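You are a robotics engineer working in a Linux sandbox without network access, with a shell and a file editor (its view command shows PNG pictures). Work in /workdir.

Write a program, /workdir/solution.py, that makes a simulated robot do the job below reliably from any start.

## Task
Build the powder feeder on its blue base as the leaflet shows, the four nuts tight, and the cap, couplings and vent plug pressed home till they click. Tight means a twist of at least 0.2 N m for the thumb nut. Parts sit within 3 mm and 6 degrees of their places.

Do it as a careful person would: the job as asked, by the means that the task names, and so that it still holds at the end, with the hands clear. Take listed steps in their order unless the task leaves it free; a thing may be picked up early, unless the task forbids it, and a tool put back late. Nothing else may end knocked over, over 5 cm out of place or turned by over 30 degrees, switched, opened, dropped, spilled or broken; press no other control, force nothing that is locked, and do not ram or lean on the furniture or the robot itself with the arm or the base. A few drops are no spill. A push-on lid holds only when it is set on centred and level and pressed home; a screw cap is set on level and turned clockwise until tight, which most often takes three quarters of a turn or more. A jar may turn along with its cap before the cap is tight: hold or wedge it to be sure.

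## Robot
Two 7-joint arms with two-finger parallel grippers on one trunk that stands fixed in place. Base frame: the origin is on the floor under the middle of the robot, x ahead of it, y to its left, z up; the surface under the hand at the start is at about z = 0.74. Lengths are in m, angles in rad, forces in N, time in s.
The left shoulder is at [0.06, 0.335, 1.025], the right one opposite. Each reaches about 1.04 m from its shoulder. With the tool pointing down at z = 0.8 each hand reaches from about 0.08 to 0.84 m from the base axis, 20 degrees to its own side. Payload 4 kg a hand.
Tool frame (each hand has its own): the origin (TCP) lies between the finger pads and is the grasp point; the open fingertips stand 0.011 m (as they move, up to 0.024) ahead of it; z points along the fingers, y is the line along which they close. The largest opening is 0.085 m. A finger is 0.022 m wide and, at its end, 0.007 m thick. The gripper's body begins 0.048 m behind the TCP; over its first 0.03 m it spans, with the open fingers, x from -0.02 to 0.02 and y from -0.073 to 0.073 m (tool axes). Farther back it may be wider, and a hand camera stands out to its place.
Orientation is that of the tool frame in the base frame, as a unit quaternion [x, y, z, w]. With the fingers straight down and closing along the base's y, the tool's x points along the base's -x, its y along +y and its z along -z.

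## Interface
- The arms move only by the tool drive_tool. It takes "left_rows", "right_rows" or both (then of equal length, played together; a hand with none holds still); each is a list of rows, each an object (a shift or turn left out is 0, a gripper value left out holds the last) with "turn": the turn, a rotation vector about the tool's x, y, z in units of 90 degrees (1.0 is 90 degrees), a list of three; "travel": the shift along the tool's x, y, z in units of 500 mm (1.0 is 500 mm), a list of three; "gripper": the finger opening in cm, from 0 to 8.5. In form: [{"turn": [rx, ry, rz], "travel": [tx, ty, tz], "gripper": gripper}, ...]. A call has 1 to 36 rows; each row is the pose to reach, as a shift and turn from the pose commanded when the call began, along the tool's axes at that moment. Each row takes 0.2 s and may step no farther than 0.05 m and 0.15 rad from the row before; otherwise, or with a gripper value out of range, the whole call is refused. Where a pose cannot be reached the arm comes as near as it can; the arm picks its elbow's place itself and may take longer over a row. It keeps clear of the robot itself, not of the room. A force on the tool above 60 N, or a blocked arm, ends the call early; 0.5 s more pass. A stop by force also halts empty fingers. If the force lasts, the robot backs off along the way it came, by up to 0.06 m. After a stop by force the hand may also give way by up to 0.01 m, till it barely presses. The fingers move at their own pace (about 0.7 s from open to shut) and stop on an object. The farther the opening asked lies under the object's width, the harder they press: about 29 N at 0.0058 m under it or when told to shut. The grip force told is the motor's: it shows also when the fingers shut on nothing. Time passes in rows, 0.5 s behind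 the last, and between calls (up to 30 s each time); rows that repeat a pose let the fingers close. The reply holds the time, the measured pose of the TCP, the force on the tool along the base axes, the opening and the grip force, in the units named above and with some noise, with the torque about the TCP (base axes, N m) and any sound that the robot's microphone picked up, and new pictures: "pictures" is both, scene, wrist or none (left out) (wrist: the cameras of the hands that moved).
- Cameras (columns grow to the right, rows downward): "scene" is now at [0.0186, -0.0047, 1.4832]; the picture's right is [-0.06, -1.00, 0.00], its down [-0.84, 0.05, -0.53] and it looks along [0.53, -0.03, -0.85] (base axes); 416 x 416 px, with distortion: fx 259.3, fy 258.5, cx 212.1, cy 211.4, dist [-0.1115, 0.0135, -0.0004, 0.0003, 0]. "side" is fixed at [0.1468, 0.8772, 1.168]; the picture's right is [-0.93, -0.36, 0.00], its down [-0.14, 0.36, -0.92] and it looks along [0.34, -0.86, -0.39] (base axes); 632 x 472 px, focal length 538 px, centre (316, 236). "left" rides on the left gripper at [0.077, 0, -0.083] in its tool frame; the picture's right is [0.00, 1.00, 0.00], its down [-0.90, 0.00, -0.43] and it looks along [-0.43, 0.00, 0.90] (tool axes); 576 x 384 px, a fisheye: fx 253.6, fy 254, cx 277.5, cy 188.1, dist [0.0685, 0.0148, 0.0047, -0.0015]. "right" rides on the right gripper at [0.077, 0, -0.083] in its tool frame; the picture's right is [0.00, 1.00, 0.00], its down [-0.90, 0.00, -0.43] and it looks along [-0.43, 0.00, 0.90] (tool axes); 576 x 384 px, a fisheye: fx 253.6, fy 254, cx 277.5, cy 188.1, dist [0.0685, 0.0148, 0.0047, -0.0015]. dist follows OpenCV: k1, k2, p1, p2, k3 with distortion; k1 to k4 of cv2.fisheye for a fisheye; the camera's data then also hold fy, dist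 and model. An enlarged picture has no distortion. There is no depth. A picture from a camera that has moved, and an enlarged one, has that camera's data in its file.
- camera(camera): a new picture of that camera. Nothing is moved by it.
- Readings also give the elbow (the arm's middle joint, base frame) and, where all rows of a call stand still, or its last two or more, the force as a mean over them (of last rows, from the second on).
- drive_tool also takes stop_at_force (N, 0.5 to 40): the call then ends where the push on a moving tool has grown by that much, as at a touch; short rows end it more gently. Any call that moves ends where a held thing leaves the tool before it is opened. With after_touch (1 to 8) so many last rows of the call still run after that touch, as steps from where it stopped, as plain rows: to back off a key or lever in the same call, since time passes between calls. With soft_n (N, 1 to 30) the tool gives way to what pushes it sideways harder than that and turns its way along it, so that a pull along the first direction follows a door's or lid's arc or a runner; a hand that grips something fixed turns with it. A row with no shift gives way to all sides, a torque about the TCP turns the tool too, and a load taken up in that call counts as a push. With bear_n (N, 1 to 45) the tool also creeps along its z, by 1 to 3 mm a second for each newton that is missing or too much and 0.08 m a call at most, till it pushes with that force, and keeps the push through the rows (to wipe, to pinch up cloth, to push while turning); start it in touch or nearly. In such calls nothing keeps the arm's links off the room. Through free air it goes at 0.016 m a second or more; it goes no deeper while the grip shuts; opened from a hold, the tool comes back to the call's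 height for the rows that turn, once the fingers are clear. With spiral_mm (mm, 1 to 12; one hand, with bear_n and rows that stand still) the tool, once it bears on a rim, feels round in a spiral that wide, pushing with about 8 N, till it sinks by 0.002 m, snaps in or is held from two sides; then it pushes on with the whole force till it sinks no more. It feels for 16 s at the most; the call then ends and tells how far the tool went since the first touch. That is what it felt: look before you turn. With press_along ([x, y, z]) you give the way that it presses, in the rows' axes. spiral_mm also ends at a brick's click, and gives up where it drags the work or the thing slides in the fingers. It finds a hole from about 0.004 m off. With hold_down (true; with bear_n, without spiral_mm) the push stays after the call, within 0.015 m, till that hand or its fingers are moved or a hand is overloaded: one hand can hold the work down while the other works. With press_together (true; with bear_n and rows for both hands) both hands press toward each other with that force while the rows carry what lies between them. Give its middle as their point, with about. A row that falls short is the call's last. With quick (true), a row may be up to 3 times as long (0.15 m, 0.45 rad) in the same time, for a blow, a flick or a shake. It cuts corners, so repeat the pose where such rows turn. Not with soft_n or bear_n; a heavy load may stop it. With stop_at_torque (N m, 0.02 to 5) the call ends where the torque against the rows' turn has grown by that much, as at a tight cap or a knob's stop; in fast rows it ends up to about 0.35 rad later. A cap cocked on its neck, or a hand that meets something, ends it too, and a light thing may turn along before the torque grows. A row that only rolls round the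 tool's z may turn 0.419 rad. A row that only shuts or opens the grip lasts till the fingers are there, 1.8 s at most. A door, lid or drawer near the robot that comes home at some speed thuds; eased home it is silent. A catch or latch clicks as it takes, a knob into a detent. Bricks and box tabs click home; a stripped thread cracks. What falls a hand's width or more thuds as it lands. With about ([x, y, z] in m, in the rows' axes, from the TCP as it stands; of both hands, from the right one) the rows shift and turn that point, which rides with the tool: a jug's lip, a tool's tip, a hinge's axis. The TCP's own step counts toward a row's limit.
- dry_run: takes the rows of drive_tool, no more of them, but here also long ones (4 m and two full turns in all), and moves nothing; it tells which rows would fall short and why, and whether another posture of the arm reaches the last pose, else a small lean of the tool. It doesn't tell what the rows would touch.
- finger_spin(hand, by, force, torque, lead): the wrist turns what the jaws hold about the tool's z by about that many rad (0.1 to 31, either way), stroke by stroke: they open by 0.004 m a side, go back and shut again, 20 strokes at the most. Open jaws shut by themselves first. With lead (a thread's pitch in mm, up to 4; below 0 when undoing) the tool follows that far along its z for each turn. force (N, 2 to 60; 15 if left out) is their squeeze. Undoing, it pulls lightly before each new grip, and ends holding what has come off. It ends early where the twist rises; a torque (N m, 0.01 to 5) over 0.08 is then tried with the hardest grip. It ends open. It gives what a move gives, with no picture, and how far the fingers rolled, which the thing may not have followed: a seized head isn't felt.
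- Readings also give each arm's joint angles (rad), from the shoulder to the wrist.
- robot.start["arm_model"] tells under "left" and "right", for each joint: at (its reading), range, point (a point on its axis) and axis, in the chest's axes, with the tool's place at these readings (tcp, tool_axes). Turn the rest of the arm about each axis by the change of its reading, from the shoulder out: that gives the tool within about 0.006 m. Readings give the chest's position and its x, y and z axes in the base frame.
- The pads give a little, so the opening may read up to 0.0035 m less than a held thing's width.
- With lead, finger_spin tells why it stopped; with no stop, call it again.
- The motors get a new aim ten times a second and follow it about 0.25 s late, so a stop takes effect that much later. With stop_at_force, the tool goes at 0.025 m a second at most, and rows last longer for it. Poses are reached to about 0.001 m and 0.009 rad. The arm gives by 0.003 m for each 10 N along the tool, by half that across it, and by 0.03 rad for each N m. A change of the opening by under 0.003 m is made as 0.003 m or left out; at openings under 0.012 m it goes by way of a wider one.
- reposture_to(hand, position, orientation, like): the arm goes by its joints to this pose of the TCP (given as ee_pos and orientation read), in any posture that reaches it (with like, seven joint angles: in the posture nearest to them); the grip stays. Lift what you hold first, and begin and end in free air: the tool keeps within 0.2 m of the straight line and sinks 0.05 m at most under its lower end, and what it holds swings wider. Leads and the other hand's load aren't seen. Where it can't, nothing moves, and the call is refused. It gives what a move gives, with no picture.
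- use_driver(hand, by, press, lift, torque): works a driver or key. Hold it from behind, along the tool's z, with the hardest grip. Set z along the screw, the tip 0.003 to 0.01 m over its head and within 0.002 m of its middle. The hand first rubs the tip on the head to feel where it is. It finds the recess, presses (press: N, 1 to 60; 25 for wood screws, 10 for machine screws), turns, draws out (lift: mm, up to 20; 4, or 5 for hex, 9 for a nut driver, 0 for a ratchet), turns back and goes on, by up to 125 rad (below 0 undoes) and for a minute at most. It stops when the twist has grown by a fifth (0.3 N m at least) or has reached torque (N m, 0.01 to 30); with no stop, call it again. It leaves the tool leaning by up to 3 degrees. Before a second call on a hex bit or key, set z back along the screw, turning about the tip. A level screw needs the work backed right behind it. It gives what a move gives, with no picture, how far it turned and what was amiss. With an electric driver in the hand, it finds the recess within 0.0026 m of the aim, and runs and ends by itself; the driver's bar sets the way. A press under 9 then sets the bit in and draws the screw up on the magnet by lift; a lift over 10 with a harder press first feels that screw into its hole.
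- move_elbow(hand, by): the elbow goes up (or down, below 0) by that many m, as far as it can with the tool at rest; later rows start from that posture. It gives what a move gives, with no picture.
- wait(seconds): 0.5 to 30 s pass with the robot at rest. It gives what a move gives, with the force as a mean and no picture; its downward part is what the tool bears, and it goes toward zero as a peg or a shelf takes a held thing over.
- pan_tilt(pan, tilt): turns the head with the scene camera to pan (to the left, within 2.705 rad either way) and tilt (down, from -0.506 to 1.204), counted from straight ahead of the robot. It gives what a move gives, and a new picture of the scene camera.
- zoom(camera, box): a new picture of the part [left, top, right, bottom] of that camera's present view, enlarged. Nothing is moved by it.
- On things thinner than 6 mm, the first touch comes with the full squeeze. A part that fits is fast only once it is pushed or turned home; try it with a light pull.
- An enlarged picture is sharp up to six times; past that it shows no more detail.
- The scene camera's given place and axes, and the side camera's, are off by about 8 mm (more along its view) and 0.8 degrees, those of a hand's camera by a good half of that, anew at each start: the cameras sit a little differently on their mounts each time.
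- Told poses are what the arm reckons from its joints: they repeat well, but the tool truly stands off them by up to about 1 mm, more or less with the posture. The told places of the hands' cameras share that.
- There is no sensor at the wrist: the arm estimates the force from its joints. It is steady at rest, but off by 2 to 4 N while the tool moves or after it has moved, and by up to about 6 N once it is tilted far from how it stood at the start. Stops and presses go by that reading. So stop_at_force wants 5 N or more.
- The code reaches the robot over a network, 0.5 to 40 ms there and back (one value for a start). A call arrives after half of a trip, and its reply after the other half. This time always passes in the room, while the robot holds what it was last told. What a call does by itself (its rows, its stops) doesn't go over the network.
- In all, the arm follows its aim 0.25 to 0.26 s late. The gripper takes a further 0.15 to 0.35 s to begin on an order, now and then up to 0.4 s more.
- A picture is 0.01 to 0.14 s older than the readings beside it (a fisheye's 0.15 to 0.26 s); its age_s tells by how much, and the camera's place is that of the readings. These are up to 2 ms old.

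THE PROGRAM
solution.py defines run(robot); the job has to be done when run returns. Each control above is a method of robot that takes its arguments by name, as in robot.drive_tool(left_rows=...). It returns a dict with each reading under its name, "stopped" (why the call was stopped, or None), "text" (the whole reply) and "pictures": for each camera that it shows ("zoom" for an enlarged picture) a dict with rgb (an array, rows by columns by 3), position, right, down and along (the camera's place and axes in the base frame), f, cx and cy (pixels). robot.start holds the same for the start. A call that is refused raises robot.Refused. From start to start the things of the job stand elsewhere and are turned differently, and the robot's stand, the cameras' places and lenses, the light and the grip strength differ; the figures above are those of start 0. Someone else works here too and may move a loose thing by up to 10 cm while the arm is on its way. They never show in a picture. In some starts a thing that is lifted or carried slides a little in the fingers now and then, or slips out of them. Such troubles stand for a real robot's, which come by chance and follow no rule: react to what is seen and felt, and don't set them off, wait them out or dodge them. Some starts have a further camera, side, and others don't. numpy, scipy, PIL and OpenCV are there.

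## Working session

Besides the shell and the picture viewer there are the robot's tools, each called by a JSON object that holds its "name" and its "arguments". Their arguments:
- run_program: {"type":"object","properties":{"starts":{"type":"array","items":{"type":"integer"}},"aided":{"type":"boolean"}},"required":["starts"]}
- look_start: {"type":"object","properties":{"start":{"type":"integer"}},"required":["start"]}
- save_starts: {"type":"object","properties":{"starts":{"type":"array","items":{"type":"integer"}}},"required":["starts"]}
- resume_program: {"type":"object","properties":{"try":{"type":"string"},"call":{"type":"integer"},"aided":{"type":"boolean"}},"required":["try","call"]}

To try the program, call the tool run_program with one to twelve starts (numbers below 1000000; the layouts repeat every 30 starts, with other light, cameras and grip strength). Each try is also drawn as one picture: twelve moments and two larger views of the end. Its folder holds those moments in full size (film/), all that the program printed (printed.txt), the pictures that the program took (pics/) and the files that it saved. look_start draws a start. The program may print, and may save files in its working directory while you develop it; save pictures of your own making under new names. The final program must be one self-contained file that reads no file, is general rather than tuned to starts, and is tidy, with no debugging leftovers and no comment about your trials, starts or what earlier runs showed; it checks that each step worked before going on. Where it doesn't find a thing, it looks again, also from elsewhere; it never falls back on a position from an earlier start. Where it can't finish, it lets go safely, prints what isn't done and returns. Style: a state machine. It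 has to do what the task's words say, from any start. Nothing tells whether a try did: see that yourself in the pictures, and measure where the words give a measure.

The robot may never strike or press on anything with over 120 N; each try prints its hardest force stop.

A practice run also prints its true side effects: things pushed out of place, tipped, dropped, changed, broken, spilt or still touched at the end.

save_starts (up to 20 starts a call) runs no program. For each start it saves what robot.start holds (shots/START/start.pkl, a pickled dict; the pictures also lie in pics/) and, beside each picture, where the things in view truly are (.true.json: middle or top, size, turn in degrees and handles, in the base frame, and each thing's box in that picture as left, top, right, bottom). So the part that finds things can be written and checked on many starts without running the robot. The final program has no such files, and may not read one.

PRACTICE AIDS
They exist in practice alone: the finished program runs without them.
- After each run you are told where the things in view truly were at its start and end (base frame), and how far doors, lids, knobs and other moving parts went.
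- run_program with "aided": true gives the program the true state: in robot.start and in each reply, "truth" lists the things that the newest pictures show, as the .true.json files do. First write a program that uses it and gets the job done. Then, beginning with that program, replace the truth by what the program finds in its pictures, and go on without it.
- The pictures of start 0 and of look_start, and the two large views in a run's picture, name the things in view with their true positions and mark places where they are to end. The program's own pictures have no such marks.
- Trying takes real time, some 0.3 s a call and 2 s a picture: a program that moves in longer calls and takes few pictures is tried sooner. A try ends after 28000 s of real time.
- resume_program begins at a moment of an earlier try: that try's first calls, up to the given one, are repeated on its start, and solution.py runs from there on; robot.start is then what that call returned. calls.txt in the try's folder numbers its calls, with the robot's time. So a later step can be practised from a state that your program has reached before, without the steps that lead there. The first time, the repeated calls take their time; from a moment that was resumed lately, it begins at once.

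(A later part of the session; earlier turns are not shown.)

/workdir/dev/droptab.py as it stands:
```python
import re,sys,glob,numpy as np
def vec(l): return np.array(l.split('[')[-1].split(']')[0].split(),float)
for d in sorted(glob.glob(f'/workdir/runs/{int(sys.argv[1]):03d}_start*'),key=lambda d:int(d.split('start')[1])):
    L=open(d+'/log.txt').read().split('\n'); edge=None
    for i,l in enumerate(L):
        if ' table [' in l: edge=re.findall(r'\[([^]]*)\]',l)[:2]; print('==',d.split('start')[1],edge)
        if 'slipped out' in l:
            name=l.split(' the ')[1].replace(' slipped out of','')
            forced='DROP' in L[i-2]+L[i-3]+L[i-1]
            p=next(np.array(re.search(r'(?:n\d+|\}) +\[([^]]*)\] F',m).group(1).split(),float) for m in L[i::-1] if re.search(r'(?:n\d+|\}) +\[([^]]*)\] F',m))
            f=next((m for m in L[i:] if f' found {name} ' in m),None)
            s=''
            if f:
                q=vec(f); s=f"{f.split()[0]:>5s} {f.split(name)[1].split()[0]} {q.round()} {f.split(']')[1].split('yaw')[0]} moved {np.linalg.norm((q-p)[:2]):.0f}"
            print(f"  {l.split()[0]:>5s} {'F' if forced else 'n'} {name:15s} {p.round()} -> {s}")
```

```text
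truly, at the start (base frame, m): feeder drive base middle [0.497, -0.001, 0.793], turned -95.0 degrees; glide ring middle [0.461, 0.4, 0.745], turned 86.0 degrees; metering disc middle [0.3, 0.47, 0.749], turned -30.0 degrees; chamber ring middle [0.528, 0.237, 0.766], turned 179.0 degrees; chamber cover middle [0.339, 0.226, 0.756], turned 0.0 degrees; white spreader shoe middle [0.329, -0.104, 0.767], turned -85.0 degrees; black suction shoe middle [0.403, -0.322, 0.767], turned 158.0 degrees; hopper funnel middle [0.653, -0.268, 0.768], turned 32.0 degrees; stirrer cone middle [0.671, 0.073, 0.776], turned 67.0 degrees; sight tube middle [0.43, 0.496, 0.768], turned 116.0 degrees; powder sieve middle [0.326, -0.291, 0.75], turned 91.0 degrees; hopper lid middle [0.716, 0.002, 0.75], turned -65.0 degrees; red hub cap middle [0.322, -0.182, 0.747], turned -53.0 degrees; thumb nut middle [0.326, 0.051, 0.747], turned 113.0 degrees; thumb nut middle [0.384, 0.055, 0.747], turned -102.0 degrees; thumb nut middle [0.275, -0.398, 0.747], turned 173.0 degrees
truly, at the end (base frame, m): feeder drive base middle [0.497, -0.001, 0.793], turned -95.0 degrees; glide ring middle [0.498, 0.017, 0.78], turned 100.0 degrees; metering disc middle [0.498, 0.017, 0.794], turned -6.0 degrees; chamber ring middle [0.499, 0.017, 0.796], turned 144.0 degrees; chamber cover middle [0.499, 0.017, 0.838], turned -95.0 degrees; white spreader shoe middle [0.499, 0.054, 0.819], turned -95.0 degrees; black suction shoe middle [0.492, -0.019, 0.819], turned 85.0 degrees; hopper funnel middle [0.529, 0.015, 0.863], turned 57.0 degrees; stirrer cone middle [0.529, 0.015, 0.878], turned 129.0 degrees; sight tube middle [0.529, 0.015, 0.909], turned -21.0 degrees; powder sieve middle [0.529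, 0.015, 0.937], turned 20.0 degrees; hopper lid middle [0.529, 0.015, 0.949], turned -85.0 degrees; red hub cap middle [0.498, 0.017, 0.812], turned -14.0 degrees; thumb nut middle [0.44, -0.032, 0.847], turned -40.0 degrees; thumb nut middle [0.548, -0.042, 0.839], turned -44.0 degrees; thumb nut middle [0.315, -0.3, 0.753], turned 125.0 degrees
Setback in align: the glide ring slipped out of the fingers
Setback in align: the nut slipped out of the fingers
Setback in align: the nut slipped out of the fingers
Setback in align: the nut slipped out of the fingers
Setback in search: the left arm does not reach its goal
Setback in align: the nut slipped out of the fingers
Setback in align: the nut slipped out of the fingers
Setback in search: the left arm does not reach its goal
Setback in search: the left arm does not reach its goal
Setback in search: the left arm does not reach its goal
Setback in search: the left arm does not reach its goal
Setback in search: the left arm does not reach its goal
Setback in search: the left arm does not reach its goal
Setback in search: the left arm does not reach its goal
Setback in search: the left arm does not reach its goal
Setback in search: the left arm does not reach its goal
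Setback in search: the left arm does not reach its goal
Setback in search: the left arm does not reach its goal
Setback in search: the left arm does not reach its goal
Setback in search: the left arm does not reach its goal
GAVE UP nut
Setback in align: the black shoe slipped out of the fingers
Setback in align: the green coupling slipped out of the fingers
Setback in align: the green coupling slipped out of the fingers
Setback in align: the stirrer slipped out of the fingers
Setback in align: the stirrer slipped out of the fingers
Setback in align: the sight tube slipped out of the fingers
Setback in align: the sight tube slipped out of the fingers
Setback in align: there is no free way for the hand
Setback in align: the sieve slipped out of the fingers
Setback in search: not found: sieve
Setback in align: the sieve slipped out of the fingers
Setback in align: the vent plug slipped out of the fingers
Setback in choose: there is no grip for the part
Setback in choose: there is no grip for the part
Setback in choose: there is no grip for the part
Setback in search: not found: vent plug
Setback in choose: there is no grip for the part
Setback in search: not found: vent plug
Setback in choose: there is no grip for the part
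Setback in search: not found: vent plug
Setback in inspect: the vent plug is not where it was
Setback in search: not found: vent plug
Setback in inspect: the vent plug is not where it was
GAVE UP vent plug
The feeder is built.

start 76: the program ran to its end; ended at 2785 s after 1696 calls; force stops 0; side effects: feeder nut1 was dropped, not set down; feeder nut2 was dropped, not set down; feeder lid was dropped, not set down; picture: runs/024_start76/film.png
truly, at the start (base frame, m): feeder drive base middle [0.46, 0.055, 0.793], turned 116.0 degrees; glide ring middle [0.507, 0.496, 0.745], turned -114.0 degrees; metering disc middle [0.399, 0.544, 0.749], turned -43.0 degrees; chamber ring middle [0.634, 0.356, 0.766], turned 31.0 degrees; chamber cover middle [0.402, 0.317, 0.756], turned -97.0 degrees; white spreader shoe middle [0.523, -0.32, 0.767], turned -168.0 degrees; black suction shoe middle [0.793, -0.208, 0.767], turned 77.0 degrees; hopper funnel middle [0.681, -0.086, 0.768], turned -5.0 degrees; stirrer cone middle [0.615, 0.093, 0.776], turned 81.0 degrees; sight tube middle [0.58, 0.498, 0.768], turned 176.0 degrees; powder sieve middle [0.584, -0.357, 0.75], turned -91.0 degrees; hopper lid middle [0.424, -0.324, 0.75], turned -145.0 degrees; red hub cap middle [0.697, -0.326, 0.747], turned -109.0 degrees; thumb nut middle [0.375, -0.109, 0.747], turned 132.0 degrees; thumb nut middle [0.432, -0.227, 0.747], turned -2.0 degrees; thumb nut middle [0.437, -0.142, 0.747], turned -64.0 degrees
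truly, at the end (base frame, m): feeder drive base middle [0.46, 0.055, 0.793], turned 116.0 degrees; glide ring middle [0.468, 0.039, 0.78], turned -177.0 degrees; metering disc middle [0.468, 0.039, 0.794], turned -154.0 degrees; chamber ring middle [0.468, 0.039, 0.796], turned -18.0 degrees; chamber cover middle [0.469, 0.039, 0.838], turned 116.0 degrees; white spreader shoe middle [0.489, 0.009, 0.819], turned 116.0 degrees; black suction shoe middle [0.456, 0.074, 0.819], turned 116.0 degrees; hopper funnel middle [0.442, 0.026, 0.863], turned 20.0 degrees; stirrer cone middle [0.442, 0.026, 0.878], turned 90.0 degrees; sight tube middle [0.442, 0.026, 0.909], turned 127.0 degrees; powder sieve middle [0.442, 0.026, 0.937], turned -139.0 degrees; hopper lid middle [0.442, 0.025, 0.949], turned -82.0 degrees; red hub cap middle [0.468, 0.039, 0.812], turned -66.0 degrees; thumb nut middle [0.54, 0.014, 0.847], turned 157.0 degrees; thumb nut middle [0.173, 0.039, 0.059], turned 126.0 degrees; thumb nut middle [0.396, 0.064, 0.847], turned -150.0 degrees
Setback in pick: the disc is not seen where it was
Setback in inspect: the disc is not where it was
Setback in align: the cover slipped out of the fingers
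Setback in align: the nut slipped out of the fingers
Setback in align: the nut slipped out of the fingers
Setback in align: the nut slipped out of the fingers
Setback in search: not found: nut
Setback in search: not found: nut
Setback in search: not found: nut
GAVE UP nut
Setback in align: the black shoe slipped out of the fingers
Setback in align: the white shoe slipped out of the fingers
Setback in align: the yellow coupling slipped out of the fingers
Setback in align: the green coupling slipped out of the fingers
Setback in align: the sieve slipped out of the fingers
Setback in align: the lid slipped out of the fingers
Setback in align: the vent plug slipped out of the fingers
Setback in pick: there is no free way for the hand
Setback in pick: there is no free way for the hand
Setback in pick: there is no free way for the hand
Setback in pick: there is no free way for the hand
Setback in pick: there is no free way for the hand
Setback in pick: there is no free way for the hand
Setback in pick: there is no free way for the hand
Setback in pick: there is no free way for the hand
Setback in pick: there is no free way for the hand
Setback in pick: there is no free way for the hand
Setback in pick: there is no free way for the hand
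GAVE UP vent plug
The feeder is built.

start 77: the program ran to its end; ended at 3476 s after 2273 calls; force stops 0; side effects: none; picture: runs/024_start77/film.png
truly, at the start (base frame, m): feeder drive base middle [0.659, 0.063, 0.793], turned -19.0 degrees; glide ring middle [0.463, 0.42, 0.745], turned -180.0 degrees; metering disc middle [0.429, 0.535, 0.749], turned 120.0 degrees; chamber ring middle [0.623, 0.319, 0.766], turned -85.0 degrees; chamber cover middle [0.412, 0.23, 0.756], turned -179.0 degrees; white spreader shoe middle [0.427, 0.053, 0.767], turned 66.0 degrees; black suction shoe middle [0.45, -0.351, 0.767], turned 59.0 degrees; hopper funnel middle [0.526, -0.179, 0.768], turned -163.0 degrees; stirrer cone middle [0.45, -0.107, 0.776], turned -97.0 degrees; sight tube middle [0.559, 0.582, 0.768], turned 172.0 degrees; powder sieve middle [0.672, -0.342, 0.75], turned 62.0 degrees; hopper lid middle [0.359, -0.192, 0.75], turned 170.0 degrees; red hub cap middle [0.796, -0.205, 0.747], turned 62.0 degrees; thumb nut middle [0.338, -0.316, 0.747], turned 29.0 degrees; thumb nut middle [0.728, -0.1, 0.747], turned 31.0 degrees; thumb nut middle [0.502, 0.004, 0.747], turned 90.0 degrees
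truly, at the end (base frame, m): feeder drive base middle [0.658, 0.063, 0.793], turned -19.0 degrees; glide ring middle [0.642, 0.069, 0.78], turned 87.0 degrees; metering disc middle [0.642, 0.069, 0.794], turned -20.0 degrees; chamber ring middle [0.642, 0.069, 0.796], turned -110.0 degrees; chamber cover middle [0.641, 0.069, 0.838], turned -19.0 degrees; white spreader shoe middle [0.606, 0.077, 0.819], turned 162.0 degrees; black suction shoe middle [0.674, 0.054, 0.819], turned 161.0 degrees; hopper funnel middle [0.652, 0.098, 0.863], turned -168.0 degrees; stirrer cone middle [0.652, 0.098, 0.878], turned 113.0 degrees; sight tube middle [0.652, 0.098, 0.909], turned 124.0 degrees; powder sieve middle [0.589, -0.005, 0.766], turned -22.0 degrees; hopper lid middle [0.359, -0.192, 0.75], turned 170.0 degrees; red hub cap middle [0.641, 0.069, 0.812], turned 134.0 degrees; thumb nut middle [0.71, 0.103, 0.847], turned 86.0 degrees; thumb nut middle [0.608, 0.138, 0.84], turned -92.0 degrees; thumb nut middle [0.573, 0.036, 0.847], turned 71.0 degrees
Setback in align: the cap slipped out of the fingers
Setback in align: the chamber ring slipped out of the fingers
Setback in align: the chamber ring slipped out of the fingers
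Setback in align: the cover slipped out of the fingers
Setback in align: the cover slipped out of the fingers
Setback in align: the nut slipped out of the fingers
Setback in align: the nut slipped out of the fingers
Setback in align: the yellow coupling slipped out of the fingers
Setback in align: the green coupling slipped out of the fingers
Setback in align: the vent plug slipped out of the fingers
Setback in align: the funnel slipped out of the fingers
Setback in align: there is no free way for the hand
Setback in align: the stirrer slipped out of the fingers
Setback in insert: the stirrer stays 9 mm above its seat
Setback in insert: the stirrer stays 7 mm above its seat
Setback in insert: the stirrer stays 10 mm above its seat
Setback in inspect: the stirrer is not where it was
Setback in insert: the stirrer stays 9 mm above its seat
Setback in insert: the stirrer stays 5 mm above its seat
Setback in inspect: the stirrer is not where it was
Setback in align: the sieve slipped out of the fingers
Setback in choose: there is no grip for the part
Setback in search: not found: sieve
Setback in choose: there is no grip for the part
Setback in search: not found: sieve
Setback in choose: there is no grip for the part
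Setback in search: not found: sieve
Setback in search: not found: sieve
Setback in search: not found: sieve
GAVE UP sieve
The feeder is built.

start 78: the program ran to its end; ended at 3377 s after 1768 calls; force stops 0; side effects: none; picture: runs/024_start78/film.png
truly, at the start (base frame, m): feeder drive base middle [0.602, -0.047, 0.793], turned -81.0 degrees; glide ring middle [0.698, 0.343, 0.745], turned -33.0 degrees; metering disc middle [0.439, 0.375, 0.749], turned -109.0 degrees; chamber ring middle [0.669, 0.133, 0.766], turned 82.0 degrees; chamber cover middle [0.467, 0.203, 0.756], turned -86.0 degrees; white spreader shoe middle [0.762, -0.123, 0.767], turned 84.0 degrees; black suction shoe middle [0.784, -0.176, 0.767], turned 78.0 degrees; hopper funnel middle [0.438, 0.062, 0.768], turned -10.0 degrees; stirrer cone middle [0.42, -0.02, 0.776], turned 153.0 degrees; sight tube middle [0.696, 0.269, 0.768], turned -173.0 degrees; powder sieve middle [0.804, -0.288, 0.75], turned 25.0 degrees; hopper lid middle [0.435, -0.243, 0.75], turned -116.0 degrees; red hub cap middle [0.376, -0.029, 0.747], turned -99.0 degrees; thumb nut middle [0.517, -0.199, 0.747], turned -90.0 degrees; thumb nut middle [0.508, -0.394, 0.747], turned 44.0 degrees; thumb nut middle [0.431, -0.167, 0.747], turned -149.0 degrees
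truly, at the end (base frame, m): feeder drive base middle [0.602, -0.047, 0.793], turned -81.0 degrees; glide ring middle [0.6, -0.03, 0.78], turned -56.0 degrees; metering disc middle [0.6, -0.03, 0.794], turned 99.0 degrees; chamber ring middle [0.599, -0.03, 0.796], turned -21.0 degrees; chamber cover middle [0.6, -0.029, 0.838], turned -81.0 degrees; white spreader shoe middle [0.591, 0.006, 0.819], turned 100.0 degrees; black suction shoe middle [0.601, -0.065, 0.819], turned 99.0 degrees; hopper funnel middle [0.63, -0.024, 0.863], turned -32.0 degrees; stirrer cone middle [0.63, -0.024, 0.878], turned 132.0 degrees; sight tube middle [0.63, -0.025, 0.909], turned -179.0 degrees; powder sieve middle [0.631, -0.025, 0.937], turned 63.0 degrees; hopper lid middle [0.632, -0.025, 0.949], turned -78.0 degrees; red hub cap middle [0.6, -0.03, 0.812], turned -104.0 degrees; thumb nut middle [0.661, -0.075, 0.847], turned -127.0 degrees; thumb nut middle [0.645, 0.032, 0.847], turned 60.0 degrees; thumb nut middle [0.538, 0.016, 0.847], turned -140.0 degrees
Setback in align: the glide ring slipped out of the fingers
Setback in align: the chamber ring slipped out of the fingers
Setback in choose: there is no grip for the part
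Setback in choose: there is no grip for the part
Setback in choose: there is no grip for the part
Setback in search: not found: chamber ring
Setback in choose: there is no grip for the part
Setback in inspect: the chamber ring is not where it was
Setback in search: not found: chamber ring
Setback in align: the cover slipped out of the fingers
Setback in align: the nut slipped out of the fingers
Setback in align: the white shoe slipped out of the fingers
Setback in align: the yellow coupling slipped out of the fingers
Setback in align: the green coupling slipped out of the fingers
Setback in align: the vent plug slipped out of the fingers
The feeder is built.

start 79: the program ran to its end; ended at 2488 s after 1582 calls; force stops 0; side effects: feeder nut0 was dropped, not set down; feeder stirrer was dropped, not set down; feeder lid was dropped, not set down; feeder cover was dropped, not set down; feeder disc was dropped, not set down; picture: runs/024_start79/film.png
truly, at the start (base frame, m): feeder drive base middle [0.366, 0.022, 0.793], turned 93.0 degrees; glide ring middle [0.627, 0.427, 0.745], turned -136.0 degrees; metering disc middle [0.415, 0.39, 0.749], turned 86.0 degrees; chamber ring middle [0.612, 0.22, 0.766], turned -20.0 degrees; chamber cover middle [0.412, 0.229, 0.756], turned -77.0 degrees; white spreader shoe middle [0.624, -0.113, 0.767], turned 114.0 degrees; black suction shoe middle [0.45, -0.333, 0.767], turned 47.0 degrees; hopper funnel middle [0.495, 0.071, 0.768], turned 83.0 degrees; stirrer cone middle [0.653, 0.004, 0.776], turned 108.0 degrees; sight tube middle [0.487, 0.502, 0.768], turned 127.0 degrees; powder sieve middle [0.361, -0.19, 0.75], turned 71.0 degrees; hopper lid middle [0.361, -0.414, 0.75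], turned 26.0 degrees; red hub cap middle [0.441, -0.151, 0.747], turned -112.0 degrees; thumb nut middle [0.562, 0.043, 0.747], turned 88.0 degrees; thumb nut middle [0.296, -0.119, 0.747], turned -21.0 degrees; thumb nut middle [0.695, -0.244, 0.747], turned -151.0 degrees
truly, at the end (base frame, m): feeder drive base middle [0.366, 0.022, 0.793], turned 93.0 degrees; glide ring middle [0.367, 0.004, 0.78], turned 153.0 degrees; metering disc middle [0.367, 0.004, 0.794], turned 3.0 degrees; chamber ring middle [0.368, 0.004, 0.796], turned -76.0 degrees; chamber cover middle [0.367, 0.004, 0.838], turned 93.0 degrees; white spreader shoe middle [0.373, -0.032, 0.819], turned 93.0 degrees; black suction shoe middle [0.369, 0.04, 0.819], turned -85.0 degrees; hopper funnel middle [0.337, 0.003, 0.863], turned 101.0 degrees; stirrer cone middle [0.337, 0.003, 0.878], turned 29.0 degrees; sight tube middle [0.338, 0.002, 0.909], turned 70.0 degrees; powder sieve middle [0.338, 0.001, 0.937], turned 88.0 degrees; hopper lid middle [0.338, 0.001, 0.949], turned 71.0 degrees; red hub cap middle [0.367, 0.004, 0.812], turned 112.0 degrees; thumb nut middle [0.419, 0.06, 0.839], turned 115.0 degrees; thumb nut middle [0.316, -0.052, 0.847], turned 76.0 degrees; thumb nut middle [0.311, 0.055, 0.847], turned -89.0 degrees
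Setback in align: the disc slipped out of the fingers
Setback in align: the disc slipped out of the fingers
Setback in insert: the disc stays 18 mm above its seat
Setback in align: the cap slipped out of the fingers
Setback in align: the cover slipped out of the fingers
Setback in align: the cover slipped out of the fingers
Setback in align: the nut slipped out of the fingers
Setback in align: the nut slipped out of the fingers
Setback in align: the black shoe slipped out of the fingers
Setback in align: the yellow coupling slipped out of the fingers
Setback in align: the green coupling slipped out of the fingers
Setback in align: the stirrer slipped out of the fingers
Setback in insert: the stirrer stays 9 mm above its seat
Setback in insert: the stirrer stays 5 mm above its seat
Setback in insert: the stirrer stays 9 mm above its seat
Setback in insert: the stirrer stays 9 mm above its seat
Setback in insert: the stirrer stays 9 mm above its seat
Setback in insert: the stirrer stays 8 mm above its seat
Setback in insert: the stirrer stays 8 mm above its seat
Setback in insert: the stirrer stays 9 mm above its seat
Setback in insert: the stirrer stays 9 mm above its seat
Setback in insert: the stirrer stays 5 mm above its seat
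Setback in align: the lid slipped out of the fingers
The feeder is built.

start 80: the program ran to its end; ended at 2300 s after 1304 calls; force stops 0; side effects: feeder shoe right on the floor; feeder vent on the floor; picture: runs/024_start80/film.png
truly, at the start (base frame, m): feeder drive base middle [0.464, 0.128, 0.793], turned -83.0 degrees; glide ring middle [0.531, 0.47, 0.745], turned -39.0 degrees; metering disc middle [0.536, 0.636, 0.749], turned -172.0 degrees; chamber ring middle [0.587, 0.316, 0.766], turned -94.0 degrees; chamber cover middle [0.384, 0.415, 0.756], turned -164.0 degrees; white spreader shoe middle [0.628, 0.041, 0.767], turned 27.0 degrees; black suction shoe middle [0.295, 0.057, 0.767], turned 4.0 degrees; hopper funnel middle [0.723, -0.064, 0.768], turned -48.0 degrees; stirrer cone middle [0.593, 0.159, 0.776], turned -99.0 degrees; sight tube middle [0.427, 0.586, 0.768], turned 51.0 degrees; powder sieve middle [0.348, -0.3, 0.75], turned 156.0 degrees; hopper lid middle [0.419, -0.188, 0.75], turned 6.0 degrees; red hub cap middle [0.627, 0.111, 0.747], turned 173.0 degrees; thumb nut middle [0.409, -0.03, 0.747], turned -18.0 degrees; thumb nut middle [0.356, -0.013, 0.747], turned -119.0 degrees; thumb nut middle [0.429, -0.119, 0.747], turned -140.0 degrees
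truly, at the end (base frame, m): feeder drive base middle [0.464, 0.128, 0.793], turned -83.0 degrees; glide ring middle [0.462, 0.146, 0.78], turned -123.0 degrees; metering disc middle [0.462, 0.146, 0.794], turned 98.0 degrees; chamber ring middle [0.462, 0.147, 0.796], turned -153.0 degrees; chamber cover middle [0.462, 0.147, 0.838], turned -83.0 degrees; white spreader shoe middle [0.454, 0.182, 0.819], turned -83.0 degrees; black suction shoe middle [0.278, 0.105, 0.013], turned -69.0 degrees; hopper funnel middle [0.328, -0.016, 0.768], turned -151.0 degrees; stirrer cone middle [0.593, 0.159, 0.776], turned -99.0 degrees; sight tube middle [0.427, 0.586, 0.768], turned 51.0 degrees; powder sieve middle [0.348, -0.3, 0.75], turned 156.0 degrees; hopper lid middle [0.419, -0.188, 0.75], turned 6.0 degrees; red hub cap middle [0.462, 0.146, 0.812], turned -166.0 degrees; thumb nut middle [0.415, 0.086, 0.847], turned 68.0 degrees; thumb nut middle [0.509, 0.207, 0.847], turned -159.0 degrees; thumb nut middle [0.402, 0.193, 0.847], turned -116.0 degrees
Setback in align: the disc slipped out of the fingers
Setback in align: the chamber ring slipped out of the fingers
Setback in align: the nut slipped out of the fingers
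Setback in align: the nut slipped out of the fingers
Setback in align: the black shoe slipped out of the fingers
Setback in search: not found: black shoe, vent plug
Setback in choose: there is no grip for the part
Setback in choose: there is no grip for the part
Setback in choose: there is no grip for the part
Setback in choose: there is no grip for the part
Setback in choose: there is no grip for the part
Setback in choose: there is no grip for the part
Setback in choose: there is no grip for the part
Setback in choose: there is no grip for the part
Setback in choose: there is no grip for the part
Setback in choose: there is no grip for the part
GAVE UP black shoe
Setback in align: the white shoe slipped out of the fingers
Setback in align: the green coupling slipped out of the fingers
Setback in align: the green coupling slipped out of the fingers
Setback in verify: the green coupling does not sit in its place
Setback in align: the funnel slipped out of the fingers
Setback in search: not found: black shoe
Setback in inspect: the funnel is not where it was
Setback in choose: there is no grip for the part
Setback in choose: there is no grip for the part
Setback in choose: there is no grip for the part
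Setback in choose: there is no grip for the part
Setback in choose: there is no grip for the part
Setback in choose: there is no grip for the part
Setback in choose: there is no grip for the part
Setback in choose: there is no grip for the part
Setback in choose: there is no grip for the part
GAVE UP funnel
The feeder is built.

start 81: the program ran to its end; ended at 3437 s after 2220 calls; force stops 0; side effects: feeder shoe left on the floor; feeder gas on the floor; picture: runs/024_start81/film.png
truly, at the start (base frame, m): feeder drive base middle [0.635, -0.01, 0.793], turned -92.0 degrees; glide ring middle [0.726, 0.446, 0.745], turned -63.0 degrees; metering disc middle [0.493, 0.346, 0.749], turned -173.0 degrees; chamber ring middle [0.75, 0.18, 0.766], turned 3.0 degrees; chamber cover middle [0.508, 0.184, 0.756], turned -76.0 degrees; white spreader shoe middle [0.601, -0.168, 0.767], turned 10.0 degrees; black suction shoe middle [0.765, -0.025, 0.767], turned -168.0 degrees; hopper funnel middle [0.7, -0.422, 0.761], turned -157.0 degrees; stirrer cone middle [0.589, -0.317, 0.776], turned 26.0 degrees; sight tube middle [0.696, 0.303, 0.768], turned -145.0 degrees; powder sieve middle [0.921, -0.363, 0.75], turned -56.0 degrees; hopper lid middle [0.619, -0.485, 0.75], turned 179.0 degrees; red hub cap middle [0.505, -0.124, 0.747], turned -127.0 degrees; thumb nut middle [0.51, -0.19, 0.747], turned 104.0 degrees; thumb nut middle [0.528, -0.339, 0.747], turned -58.0 degrees; thumb nut middle [0.449, -0.261, 0.747], turned 75.0 degrees
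truly, at the end (base frame, m): feeder drive base middle [0.635, -0.01, 0.793], turned -92.0 degrees; glide ring middle [0.636, 0.009, 0.78], turned -84.0 degrees; metering disc middle [0.636, 0.008, 0.794], turned -93.0 degrees; chamber ring middle [0.635, 0.008, 0.796], turned -59.0 degrees; chamber cover middle [0.637, 0.008, 0.838], turned -92.0 degrees; white spreader shoe middle [0.459, -0.105, 0.01], turned 22.0 degrees; black suction shoe middle [0.631, -0.028, 0.819], turned -93.0 degrees; hopper funnel middle [0.667, 0.007, 0.863], turned 30.0 degrees; stirrer cone middle [0.667, 0.007, 0.878], turned -34.0 degrees; sight tube middle [0.668, 0.007, 0.909], turned -161.0 degrees; powder sieve middle [0.668, 0.008, 0.937], turned -38.0 degrees; hopper lid middle [0.669, 0.008, 0.949], turned 143.0 degrees; red hub cap middle [0.636, 0.008, 0.812], turned -100.0 degrees; thumb nut middle [0.58, -0.043, 0.847], turned 128.0 degrees; thumb nut middle [0.584, 0.065, 0.847], turned -31.0 degrees; thumb nut middle [0.688, -0.048, 0.847], turned 88.0 degrees
Setback in align: the glide ring slipped out of the fingers
Setback in align: the chamber ring slipped out of the fingers
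Setback in align: the nut slipped out of the fingers
Setback in align: the nut slipped out of the fingers
Setback in align: the black shoe slipped out of the fingers
Setback in align: the white shoe slipped out of the fingers
Setback in search: not found: white shoe
Setback in search: not found: white shoe
Setback in search: not found: white shoe
GAVE UP white shoe
Setback in align: the yellow coupling slipped out of the fingers
Setback in align: the yellow coupling slipped out of the fingers
Setback in align: the green coupling slipped out of the fingers
Setback in search: not found: green coupling
Setback in search: not found: green coupling
Setback in search: not found: green coupling
GAVE UP green coupling
Setback in align: the vent plug slipped out of the fingers
Setback in align: the funnel slipped out of the fingers
Setback in align: the stirrer slipped out of the fingers
Setback in insert: the stirrer stays 11 mm above its seat
Setback in align: the sight tube slipped out of the fingers
Setback in pick: the sight tube slipped out of the fingers
Setback in align: the sieve slipped out of the fingers
The feeder is built.

start 82: the program ran to its end; ended at 4283 s after 2677 calls; force stops 0; side effects: feeder nut1 was dropped, not set down; feeder nut2 was dropped, not set down; feeder nut0 was dropped, not set down; feeder lid was dropped, not set down; feeder cover was dropped, not set down; feeder disc was dropped, not set down; picture: runs/024_start82/film.png
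truly, at the start (base frame, m): feeder drive base middle [0.632, 0.131, 0.793], turned -89.0 degrees; glide ring middle [0.504, 0.256, 0.745], turned 78.0 degrees; metering disc middle [0.568, 0.546, 0.749], turned -78.0 degrees; chamber ring middle [0.652, 0.348, 0.766], turned 11.0 degrees; chamber cover middle [0.497, 0.384, 0.756], turned -90.0 degrees; white spreader shoe middle [0.774, -0.056, 0.767], turned 170.0 degrees; black suction shoe middle [0.774, -0.232, 0.767], turned 44.0 degrees; hopper funnel middle [0.464, -0.06, 0.768], turned 165.0 degrees; stirrer cone middle [0.449, -0.125, 0.776], turned -100.0 degrees; sight tube middle [0.706, 0.472, 0.768], turned 173.0 degrees; powder sieve middle [0.587, -0.138, 0.75], turned 128.0 degrees; hopper lid middle [0.688, -0.32, 0.75], turned 87.0 degrees; red hub cap middle [0.838, -0.029, 0.747], turned -162.0 degrees; thumb nut middle [0.568, -0.351, 0.747], turned 101.0 degrees; thumb nut middle [0.419, -0.215, 0.747], turned 41.0 degrees; thumb nut middle [0.613, 0.007, 0.747], turned 14.0 degrees
truly, at the end (base frame, m): feeder drive base middle [0.631, 0.131, 0.793], turned -89.0 degrees; glide ring middle [0.631, 0.148, 0.78], turned 93.0 degrees; metering disc middle [0.632, 0.149, 0.794], turned 90.0 degrees; chamber ring middle [0.632, 0.148, 0.796], turned 12.0 degrees; chamber cover middle [0.631, 0.149, 0.838], turned -89.0 degrees; white spreader shoe middle [0.785, -0.047, 0.75], turned 74.0 degrees; black suction shoe middle [0.628, 0.113, 0.819], turned 91.0 degrees; hopper funnel middle [0.661, 0.149, 0.863], turned -164.0 degrees; stirrer cone middle [0.661, 0.149, 0.878], turned -10.0 degrees; sight tube middle [0.661, 0.149, 0.909], turned -57.0 degrees; powder sieve middle [0.662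, 0.149, 0.937], turned 120.0 degrees; hopper lid middle [0.662, 0.149, 0.949], turned 120.0 degrees; red hub cap middle [0.631, 0.149, 0.812], turned -101.0 degrees; thumb nut middle [0.684, 0.203, 0.847], turned -113.0 degrees; thumb nut middle [0.686, 0.095, 0.847], turned 116.0 degrees; thumb nut middle [0.578, 0.094, 0.847], turned 97.0 degrees
Setback in align: the disc slipped out of the fingers
Setback in align: the disc slipped out of the fingers
Setback in search: not found: disc
Setback in insert: the disc stays 17 mm above its seat
Setback in insert: the disc stays 18 mm above its seat
Setback in insert: the disc stays 18 mm above its seat
Setback in align: the chamber ring slipped out of the fingers
Setback in align: the cover slipped out of the fingers
Setback in insert: the cover stays 9 mm above its seat
Setback in align: the nut slipped out of the fingers
Setback in align: the nut slipped out of the fingers
Setback in align: the nut slipped out of the fingers
Setback in align: the nut slipped out of the fingers
Setback in align: there is no free way for the hand
Setback in inspect: the nut is not where it was
Setback in align: the white shoe slipped out of the fingers
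Setback in choose: there is no grip for the part
Setback in choose: there is no grip for the part
Setback in choose: there is no grip for the part
Setback in choose: there is no grip for the part
Setback in search: not found: white shoe
Setback in choose: there is no grip for the part
Setback in search: not found: white shoe
Setback in search: not found: white shoe
Setback in search: not found: white shoe
GAVE UP white shoe
Setback in align: the yellow coupling slipped out of the fingers
Setback in align: the green coupling slipped out of the fingers
Setback in align: the vent plug slipped out of the fingers
Setback in align: the stirrer slipped out of the fingers
Setback in insert: the stirrer stays 9 mm above its seat
Setback in insert: the stirrer stays 10 mm above its seat
Setback in insert: the stirrer stays 11 mm above its seat
Setback in insert: the stirrer stays 8 mm above its seat
Setback in insert: the stirrer stays 7 mm above its seat
Setback in insert: the stirrer stays 11 mm above its seat
Setback in insert: the stirrer stays 8 mm above its seat
Setback in align: the sight tube slipped out of the fingers
Setback in align: the sieve slipped out of the fingers
Setback in align: the lid slipped out of the fingers
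The feeder is built.

start 83: the program ran to its end; ended at 1859 s after 1177 calls; force stops 0; side effects: none; picture: runs/024_start83/film.png
truly, at the start (base frame, m): feeder drive base middle [0.536, 0.034, 0.793], turned -101.0 degrees; glide ring middle [0.587, 0.524, 0.745], turned -49.0 degrees; metering disc middle [0.365, 0.471, 0.749], turned 120.0 degrees; chamber ring middle [0.548, 0.314, 0.766], turned 171.0 degrees; chamber cover middle [0.36, 0.254, 0.756], turned 35.0 degrees; white spreader shoe middle [0.309, -0.381, 0.767], turned -88.0 degrees; black suction shoe middle [0.487, -0.366, 0.767], turned 152.0 degrees; hopper funnel middle [0.693, -0.199, 0.768], turned -36.0 degrees; stirrer cone middle [0.366, -0.154, 0.776], turned -87.0 degrees; sight tube middle [0.561, 0.438, 0.768], turned 54.0 degrees; powder sieve middle [0.691, -0.374, 0.75], turned -69.0 degrees; hopper lid middle [0.399, -0.336, 0.75], turned 147.0 degrees; red hub cap middle [0.56, 0.197, 0.747], turned -77.0 degrees; thumb nut middle [0.458, -0.24, 0.747], turned -3.0 degrees; thumb nut middle [0.317, -0.185, 0.747], turned -50.0 degrees; thumb nut middle [0.33, -0.002, 0.747], turned -32.0 degrees
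truly, at the end (base frame, m): feeder drive base middle [0.536, 0.034, 0.793], turned -101.0 degrees; glide ring middle [0.54, 0.052, 0.78], turned 28.0 degrees; metering disc middle [0.54, 0.052, 0.794], turned 80.0 degrees; chamber ring middle [0.539, 0.052, 0.796], turned -170.0 degrees; chamber cover middle [0.541, 0.052, 0.838], turned -101.0 degrees; white spreader shoe middle [0.544, 0.088, 0.819], turned 79.0 degrees; black suction shoe middle [0.53, 0.017, 0.819], turned 79.0 degrees; hopper funnel middle [0.57, 0.046, 0.863], turned 139.0 degrees; stirrer cone middle [0.57, 0.046, 0.878], turned -52.0 degrees; sight tube middle [0.57, 0.046, 0.909], turned 12.0 degrees; powder sieve middle [0.569, 0.045, 0.937], turned 54.0 degrees; hopper lid middle [0.57, 0.045, 0.949], turned -89.0 degrees; red hub cap middle [0.54, 0.052, 0.812], turned -95.0 degrees; thumb nut middle [0.603, 0.095, 0.847], turned 57.0 degrees; thumb nut middle [0.582, -0.011, 0.847], turned 14.0 degrees; thumb nut middle [0.476, 0.01, 0.847], turned -13.0 degrees
Setback in align: the glide ring slipped out of the fingers
Setback in align: the cap slipped out of the fingers
Setback in align: the chamber ring slipped out of the fingers
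Setback in align: the cover slipped out of the fingers
Setback in align: the cover slipped out of the fingers
Setback in align: the nut slipped out of the fingers
Setback in align: the white shoe slipped out of the fingers
Setback in align: the vent plug slipped out of the fingers
Setback in align: the funnel slipped out of the fingers
Setback in align: there is no free way for the hand
Setback in align: the stirrer slipped out of the fingers
Setback in align: the sieve slipped out of the fingers
The feeder is built.
```

```bash
cd /workdir
python dev/droptab.py 24 | cut -c1-120
```

```text
== 72 [' 204. -495.', '897. 750.']
    163 F disc            [333. 490. 938.] ->   173 0.82 [324. 582. 750.]  lean 0  moved 93
    191 F disc            [334. 480. 937.] ->   198 0.81 [324. 585. 750.]  lean 0  moved 105
    279 F chamber ring    [418. 274. 931.] ->   289 0.77 [527. 359. 766.]  lean 0  moved 138
    309 F chamber ring    [352. 222. 961.] ->   319 0.62 [452. 278. 782.]  lean 16  moved 115
    367 F cover           [331. 259. 923.] ->   374 0.65 [317. 383. 756.]  lean 0  moved 125
    423 F nut             [325. 150. 924.] ->   519 0.68 [421. 165. 836.]  lean 0  moved 98
    559 n nut             [544.  76. 931.] ->   567 0.71 [541.  75. 758.]  lean 0  moved 3
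    730 F yellow coupling [ 442. -108.  916.] ->   739 0.66 [ 364. -151.  748.]  lean 90  moved 89
    819 F green coupling  [439. -98. 892.] ->   827 0.78 [ 309. -106.  748.]  lean 90  moved 130
    988 F funnel          [324. 237. 970.] ->   995 0.70 [393. 143. 858.]  lean 0  moved 117
== 73 [' 252. -597.', '948. 696.']
    184 F disc            [328.  91. 935.] ->   192 0.89 [312. 100. 750.]  lean 0  moved 18
    239 F cap             [ 573. -162.  880.] ->   246 0.58 [ 626. -233.  747.]  lean 0  moved 89
    293 F chamber ring    [491. 146. 959.] ->   302 0.72 [510. 196. 766.]  lean 0  moved 53
    319 F chamber ring    [494.  83. 868.] ->   326 0.76 [468.  89. 790.]  lean 30  moved 26
    588 n nut             [351. -79. 870.] ->   666 0.88 [394. -51. 748.]  lean 0  moved 52
    604 F nut             [449.  34. 909.] ->   666 0.88 [394. -51. 748.]  lean 0  moved 101
    681 n nut             [365.  -6. 889.] ->   718 0.81 [330. -94. 748.]  lean 0  moved 95
    761 F black shoe      [467.  28. 970.] ->   768 0.76 [ 425. -128.  746.]  lean 85  moved 162
    835 n white shoe      [500.  23. 973.] ->   842 0.65 [315. -37. 744.]  lean 82  moved 195
    936 F yellow coupling [ 351. -116.  803.] ->   947 0.67 [388. -70. 748.]  lean 90  moved 59
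   1048 F green coupling  [394. 119. 914.] -> 
   1581 F vent plug       [ 511. -200.  837.] ->  1589 0.76 [ 425. -116.  749.]  lean 90  moved 120
   2275 F stirrer         [ 391. -176.  874.] ->  2282 0.75 [ 430. -211.  751.]  lean 99  moved 52
   2389 n sight tube      [535. 203. 949.] ->  2396 0.55 [584. 345. 761.]  lean 91  moved 150
   2442 F sieve           [ 451. -207.  968.] ->  2455 0.66 [ 461. -213.  750.]  lean 0  moved 12
   2497 F lid             [ 493. -102. 1026.] ->  2504 0.66 [ 476. -157.  753.]  lean 25  moved 57
== 74 [' 402. -546.', '1044.  741.']
    279 F nut             [571. -11. 926.] ->   327 0.90 [ 536. -287.  748.]  lean 0  moved 278
    596 F green coupling  [639. -34. 894.] ->   604 0.73 [ 630. -127.  748.]  lean 90  moved 93
    704 F vent plug       [562. -96. 824.] ->   711 0.75 [ 544. -110.  752.]  lean 180  moved 22
    782 n funnel          [552.  -2. 940.] ->   790 0.67 [533. -36. 762.]  lean 67  moved 39
    838 F stirrer         [ 576. -105.  945.] ->   845 0.81 [ 630. -131.  751.]  lean 99  moved 60
   1275 F sight tube      [628. 299. 936.] ->  1282 0.84 [636. 356. 768.]  lean 0  moved 58
   1324 n sieve           [ 557.  125. 1022.] ->  1331 0.65 [516. 153. 750.]  lean 0  moved 50
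== 75 [' 252. -597.', '948. 699.']
    123 F glide ring      [454. 263. 896.] ->   130 0.69 [457. 343. 746.]  lean 14  moved 80
    304 n nut             [389.  42. 882.] ->   370 0.82 [400.  52. 748.]  lean 0  moved 14
    319 n nut             [379.  24. 896.] ->   370 0.82 [400.  52. 748.]  lean 0  moved 35
    362 F nut             [ 294. -312.  876.] ->   370 0.82 [400.  52. 748.]  lean 0  moved 379
    398 F nut             [332.  36. 810.] ->   421 0.69 [312.  47. 754.]  lean 90  moved 23
    414 n nut             [467. -53. 920.] ->   421 0.69 [312.  47. 754.]  lean 90  moved 184
    594 F black shoe      [516. -76. 933.] ->   601 0.70 [ 442. -154.  748.]  lean 85  moved 107
    771 F green coupling  [ 514. -268.  892.] ->   778 0.62 [ 321. -198.  748.]  lean 90  moved 205
    798 n green coupling  [ 416. -226.  803.] ->   809 0.52 [ 425. -223.  755.]  lean 0  moved 10
    937 F stirrer         [606.  74. 987.] ->   944 0.75 [629. 101. 751.]  lean 99  moved 36
    964 n stirrer         [ 563. -183.  858.] ->   971 0.77 [ 676. -237.  751.]  lean 99  moved 125
   1050 F sight tube      [456. 299. 939.] ->  1057 0.71 [487. 344. 765.]  lean 90  moved 54
   1071 n sight tube      [506. 234. 894.] ->  1078 0.63 [579. 106. 765.]  lean 90  moved 147
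   1168 F sieve           [450.  24. 982.] ->  1354 0.48 [ 353. -185.  750.]  lean 180  moved 231
   1378 n sieve           [386. 270. 882.] ->  1389 0.59 [327. 218. 750.]  lean 0  moved 78
   1466 F vent plug       [ 473.   83. 1026.] ->  1473 0.72 [485.   8. 841.]  lean 180  moved 76
== 76 [' 300. -549.', '999. 747.']
    276 F cover           [433. 298. 905.] ->   286 0.90 [407. 318. 756.]  lean 0  moved 33
    372 n nut             [394.  11. 909.] ->   412 0.81 [419. -81. 748.]  lean 0  moved 95
    388 n nut             [358. 134. 922.] ->   412 0.81 [419. -81. 748.]  lean 0  moved 223
    405 F nut             [ 577. -168.  878.] ->   412 0.81 [419. -81. 748.]  lean 0  moved 180
   1054 n black shoe      [513. -51. 945.] ->  1061 0.72 [590. -91. 785.]  lean 0  moved 86
   1106 F white shoe      [ 500. -189.  934.] ->  1113 0.68 [ 517. -273.  767.]  lean 0  moved 86
   1157 F yellow coupling [ 683. -169.  831.] ->  1164 0.72 [ 689. -137.  748.]  lean 90  moved 33
   1240 F green coupling  [ 627. -203.  833.] ->  1247 0.54 [ 721. -244.  748.]  lean 90  moved 103
   1438 F sieve           [ 534. -278.  899.] ->  1504 0.60 [ 592. -396.  750.]  lean 180  moved 131
   1581 F lid             [ 398.  -27. 1032.] ->  1588 0.66 [405. -83. 750.]  lean 0  moved 56
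   1632 F vent plug       [ 390.  -38. 1031.] ->  1639 0.74 [514. -38. 749.]  lean 90  moved 124
== 77 [' 303. -549.', '999. 747.']
    199 F cap             [589. -17. 871.] ->   206 0.89 [736. -51. 749.]  lean 90  moved 151
    296 F chamber ring    [604. 239. 961.] ->   303 0.79 [625. 350. 766.]  lean 0  moved 112
    320 F chamber ring    [599. 272. 961.] ->   327 0.79 [624. 376. 766.]  lean 0  moved 106
    375 F cover           [489. 146. 893.] ->   382 0.80 [448. 166. 756.]  lean 0  moved 46
    399 F cover           [503. 136. 907.] ->   406 0.79 [460. 154. 756.]  lean 0  moved 46
    511 F nut             [607. -36. 932.] ->   534 0.81 [ 573. -105.  768.]  lean 13  moved 77
    527 F nut             [607. -36. 932.] ->   534 0.81 [ 573. -105.  768.]  lean 13  moved 77
    691 F yellow coupling [439. 116. 875.] ->   699 0.71 [445. 105. 748.]  lean 90  moved 13
    803 F green coupling  [555. -27. 917.] ->   810 0.72 [ 562. -102.  770.]  lean 0  moved 75
    857 F vent plug       [ 612. -297.  858.] ->   864 0.78 [ 590. -354.  749.]  lean 90  moved 62
    907 F funnel          [554.  51. 967.] ->   914 0.54 [572. -26. 762.]  lean 67  moved 79
    983 F stirrer         [517.  16. 938.] ->   990 0.77 [493. -29. 751.]  lean 99  moved 51
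   1349 F sieve           [579.  29. 994.] ->  1382 0.56 [591.  -5. 765.]  lean 126  moved 36
== 78 [' 351. -648.', '1050.  648.']
     99 F glide ring      [671. 283. 930.] ->   106 0.71 [696. 347. 745.]  lean 0  moved 68
    213 F chamber ring    [603.  48. 903.] ->   359 0.54 [854. 800. 797.]  lean 90  moved 793
   1005 F cover           [522. 138. 942.] ->  1013 0.91 [470. 204. 756.]  lean 0  moved 83
   1120 F nut             [ 499. -206.  906.] ->  1174 0.81 [ 505. -286.  748.]  lean 0  moved 80
   1245 F white shoe      [693. -96. 974.] ->  1252 0.62 [ 762. -122.  767.]  lean 0  moved 74
   1296 F yellow coupling [ 648. -351.  838.] ->  1303 0.69 [ 545. -203.  748.]  lean 90  moved 181
   1398 F green coupling  [ 469. -183.  839.] ->  1405 0.79 [ 439. -306.  748.]  lean 90  moved 126
   1517 F vent plug       [ 506. -239.  820.] ->  1525 0.71 [ 529. -239.  752.]  lean 180  moved 23
== 79 [' 252. -597.', '948. 696.']
    127 F disc            [367.  64. 910.] ->   134 0.80 [395. 124. 767.]  lean 19  moved 66
    156 F disc            [350.  12. 958.] ->   164 0.81 [363.  59. 787.]  lean 12  moved 48
    257 F cap             [357. -58. 907.] ->   264 0.81 [ 438. -222.  749.]  lean 90  moved 183
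    368 F cover           [434. 198. 908.] ->   376 0.91 [413. 230. 756.]  lean 0  moved 39
    394 F cover           [419. 143. 919.] ->   402 0.91 [435. 172. 771.]  lean 9  moved 33
    507 F nut             [386. -10. 928.] ->   532 0.78 [350.  45. 838.]  lean 9  moved 65
    524 n nut             [380. 126. 933.] ->   532 0.78 [350.  45. 838.]  lean 9  moved 87
    605 F black shoe      [318. -29. 975.] ->   612 0.77 [ 400. -131.  753.]  lean 85  moved 130
    739 F yellow coupling [ 480. -154.  827.] ->   748 0.64 [ 438. -191.  748.]  lean 90  moved 56
    853 F green coupling  [398. -88. 914.] ->   860 0.64 [ 460. -123.  748.]  lean 90  moved 70
   1012 F stirrer         [412. -68. 989.] ->  1019 0.73 [ 436. -109.  751.]  lean 99  moved 47
   1453 F lid             [ 333. -205.  967.] ->  1463 0.69 [ 290. -232.  750.]  lean 180  moved 51
== 80 [' 252. -498.', '945. 744.']
    136 F disc            [486. 381. 936.] ->   143 0.93 [500. 443. 750.]  lean 0  moved 64
    221 F chamber ring    [581. 349. 961.] ->   228 0.83 [603. 411. 766.]  lean 0  moved 66
    331 F nut             [436.  58. 893.] ->   381 0.87 [429.  -5. 748.]  lean 0  moved 63
    347 F nut             [463. 147. 929.] ->   381 0.87 [429.  -5. 748.]  lean 0  moved 156
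    454 n black shoe      [364.  88. 971.] ->   732 0.40 [724. -65. 770.]  lean 146  moved 391
    758 n white shoe      [454. 132. 972.] ->   765 0.84 [502.  19. 750.]  lean 85  moved 123
    933 n green coupling  [ 368. -177.  818.] ->   944 0.85 [ 372. -140.  748.]  lean 90  moved 37
    963 F green coupling  [ 443. -103.  856.] ->   971 0.64 [484. -94. 755.]  lean 0  moved 42
   1047 F funnel          [531.  27. 926.] ->  1056 0.64 [516.  63. 775.]  lean 110  moved 39
== 81 [' 402. -648.', '1050.  648.']
    180 F glide ring      [714. 413. 929.] ->   187 0.75 [720. 441. 745.]  lean 0  moved 29
    294 F chamber ring    [654. 139. 962.] ->   301 0.84 [700. 242. 766.]  lean 0  moved 113
    386 F nut             [519. 101. 923.] ->   465 0.88 [ 516. -112.  748.]  lean 0  moved 213
    403 F nut             [525. -21. 912.] ->   465 0.88 [ 516. -112.  748.]  lean 0  moved 91
    535 F black shoe      [736. -43. 972.] ->   542 0.88 [767. -22. 767.]  lean 0  moved 38
    586 n white shoe      [559. -17. 974.] -> 
   1138 n yellow coupling [ 545. -261.  821.] ->  1152 0.67 [ 510. -217.  748.]  lean 90  moved 56
   1194 F yellow coupling [ 641. -179.  894.] ->  1201 0.68 [ 488. -176.  748.]  lean 90  moved 153
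   1277 F green coupling  [463.   3. 892.] -> 
   1833 F vent plug       [ 482. -154.  891.] ->  1840 0.71 [ 455. -134.  749.]  lean 90  moved 34
   1886 n funnel          [ 692. -369.  906.] ->  1893 0.67 [ 738. -522.  762.]  lean 67  moved 159
   1943 n stirrer         [ 588. -288.  923.] ->  1950 0.65 [ 538. -263.  751.]  lean 99  moved 56
   2018 n sight tube      [590.  50. 977.] ->  2025 0.52 [756. 213. 765.]  lean 90  moved 233
   2060 n sight tube      [ 541. -184.  814.] ->  2067 0.65 [ 533. -158.  765.]  lean 90  moved 27
   2110 n sieve           [637. -93. 965.] ->  2117 0.55 [ 874. -113.  750.]  lean 0  moved 239
== 82 [' 402. -498.', '1053.  747.']
    160 F disc            [554. 146. 918.] ->   167 0.85 [549. 255. 765.]  lean 22  moved 109
    184 F disc            [631. 210. 902.] ->   353 0.44 [590. 234. 784.]  lean 68  moved 48
    513 F chamber ring    [621. 269. 961.] ->   520 0.81 [641. 302. 766.]  lean 0  moved 39
    568 F cover           [630. 210. 936.] ->   575 0.82 [564. 277. 773.]  lean 14  moved 94
    643 n nut             [509. 239. 925.] ->   721 0.86 [473.  59. 748.]  lean 0  moved 183
    659 n nut             [490. 142. 908.] ->   721 0.86 [473.  59. 748.]  lean 0  moved 85
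    676 F nut             [558.  14. 844.] ->   721 0.86 [473.  59. 748.]  lean 0  moved 96
    714 F nut             [517. 208. 919.] ->   721 0.86 [473.  59. 748.]  lean 0  moved 154
    958 n white shoe      [585. 118. 974.] ->   969 0.77 [787. -50. 746.]  lean 78  moved 262
   1797 F yellow coupling [562. 222. 923.] ->  1816 0.53 [583. 147. 848.]  lean 90  moved 78
   1942 F green coupling  [639.  26. 918.] ->  1949 0.82 [692. -23. 769.]  lean 90  moved 72
   2076 F vent plug       [552. -10. 859.] ->  2085 0.62 [549.   7. 741.]  lean 134  moved 18
   2181 n stirrer         [579. 155. 965.] ->  2188 0.76 [583. 258. 751.]  lean 99  moved 103
   2492 F sight tube      [593. 188. 992.] ->  2499 0.85 [637. 249. 768.]  lean 0  moved 75
   2545 F sieve           [ 583.  192. 1000.] ->  2552 0.60 [585.  81. 858.]  lean 0  moved 111
   2595 F lid             [619. -61. 948.] ->  2602 0.75 [ 495. -140.  750.]  lean 0  moved 147
== 83 [' 252. -597.', '945. 696.']
     96 F glide ring      [533. 322. 928.] ->   103 0.69 [561. 428. 799.]  lean 0  moved 110
    181 F cap             [541. 173. 932.] ->   188 0.62 [559. 196. 747.]  lean 0  moved 29
    235 n chamber ring    [513. 207. 961.] ->   242 0.88 [519. 284. 766.]  lean 0  moved 77
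    290 F cover           [401. 236. 885.] ->   300 0.92 [352. 266. 756.]  lean 0  moved 57
    317 F cover           [462. 186. 908.] ->   324 0.92 [423. 179. 756.]  lean 0  moved 40
    453 F nut             [529.  -4. 910.] ->   461 0.88 [513. -73. 748.]  lean 0  moved 72
    540 n white shoe      [ 426. -201.  921.] ->   547 0.93 [ 421. -224.  753.]  lean 85  moved 24
    760 F vent plug       [517. -61. 913.] ->   767 0.71 [ 437. -102.  752.]  lean 180  moved 90
    849 F funnel          [520. -15. 937.] ->   856 0.57 [565. -66. 762.]  lean 67  moved 68
    947 n stirrer         [ 382. -126.  988.] ->   955 0.78 [ 366. -153.  776.]  lean 0  moved 31
   1027 F sieve           [ 576. -136.  969.] ->  1048 0.52 [ 712. -207.  746.]  lean 179  moved 154
```

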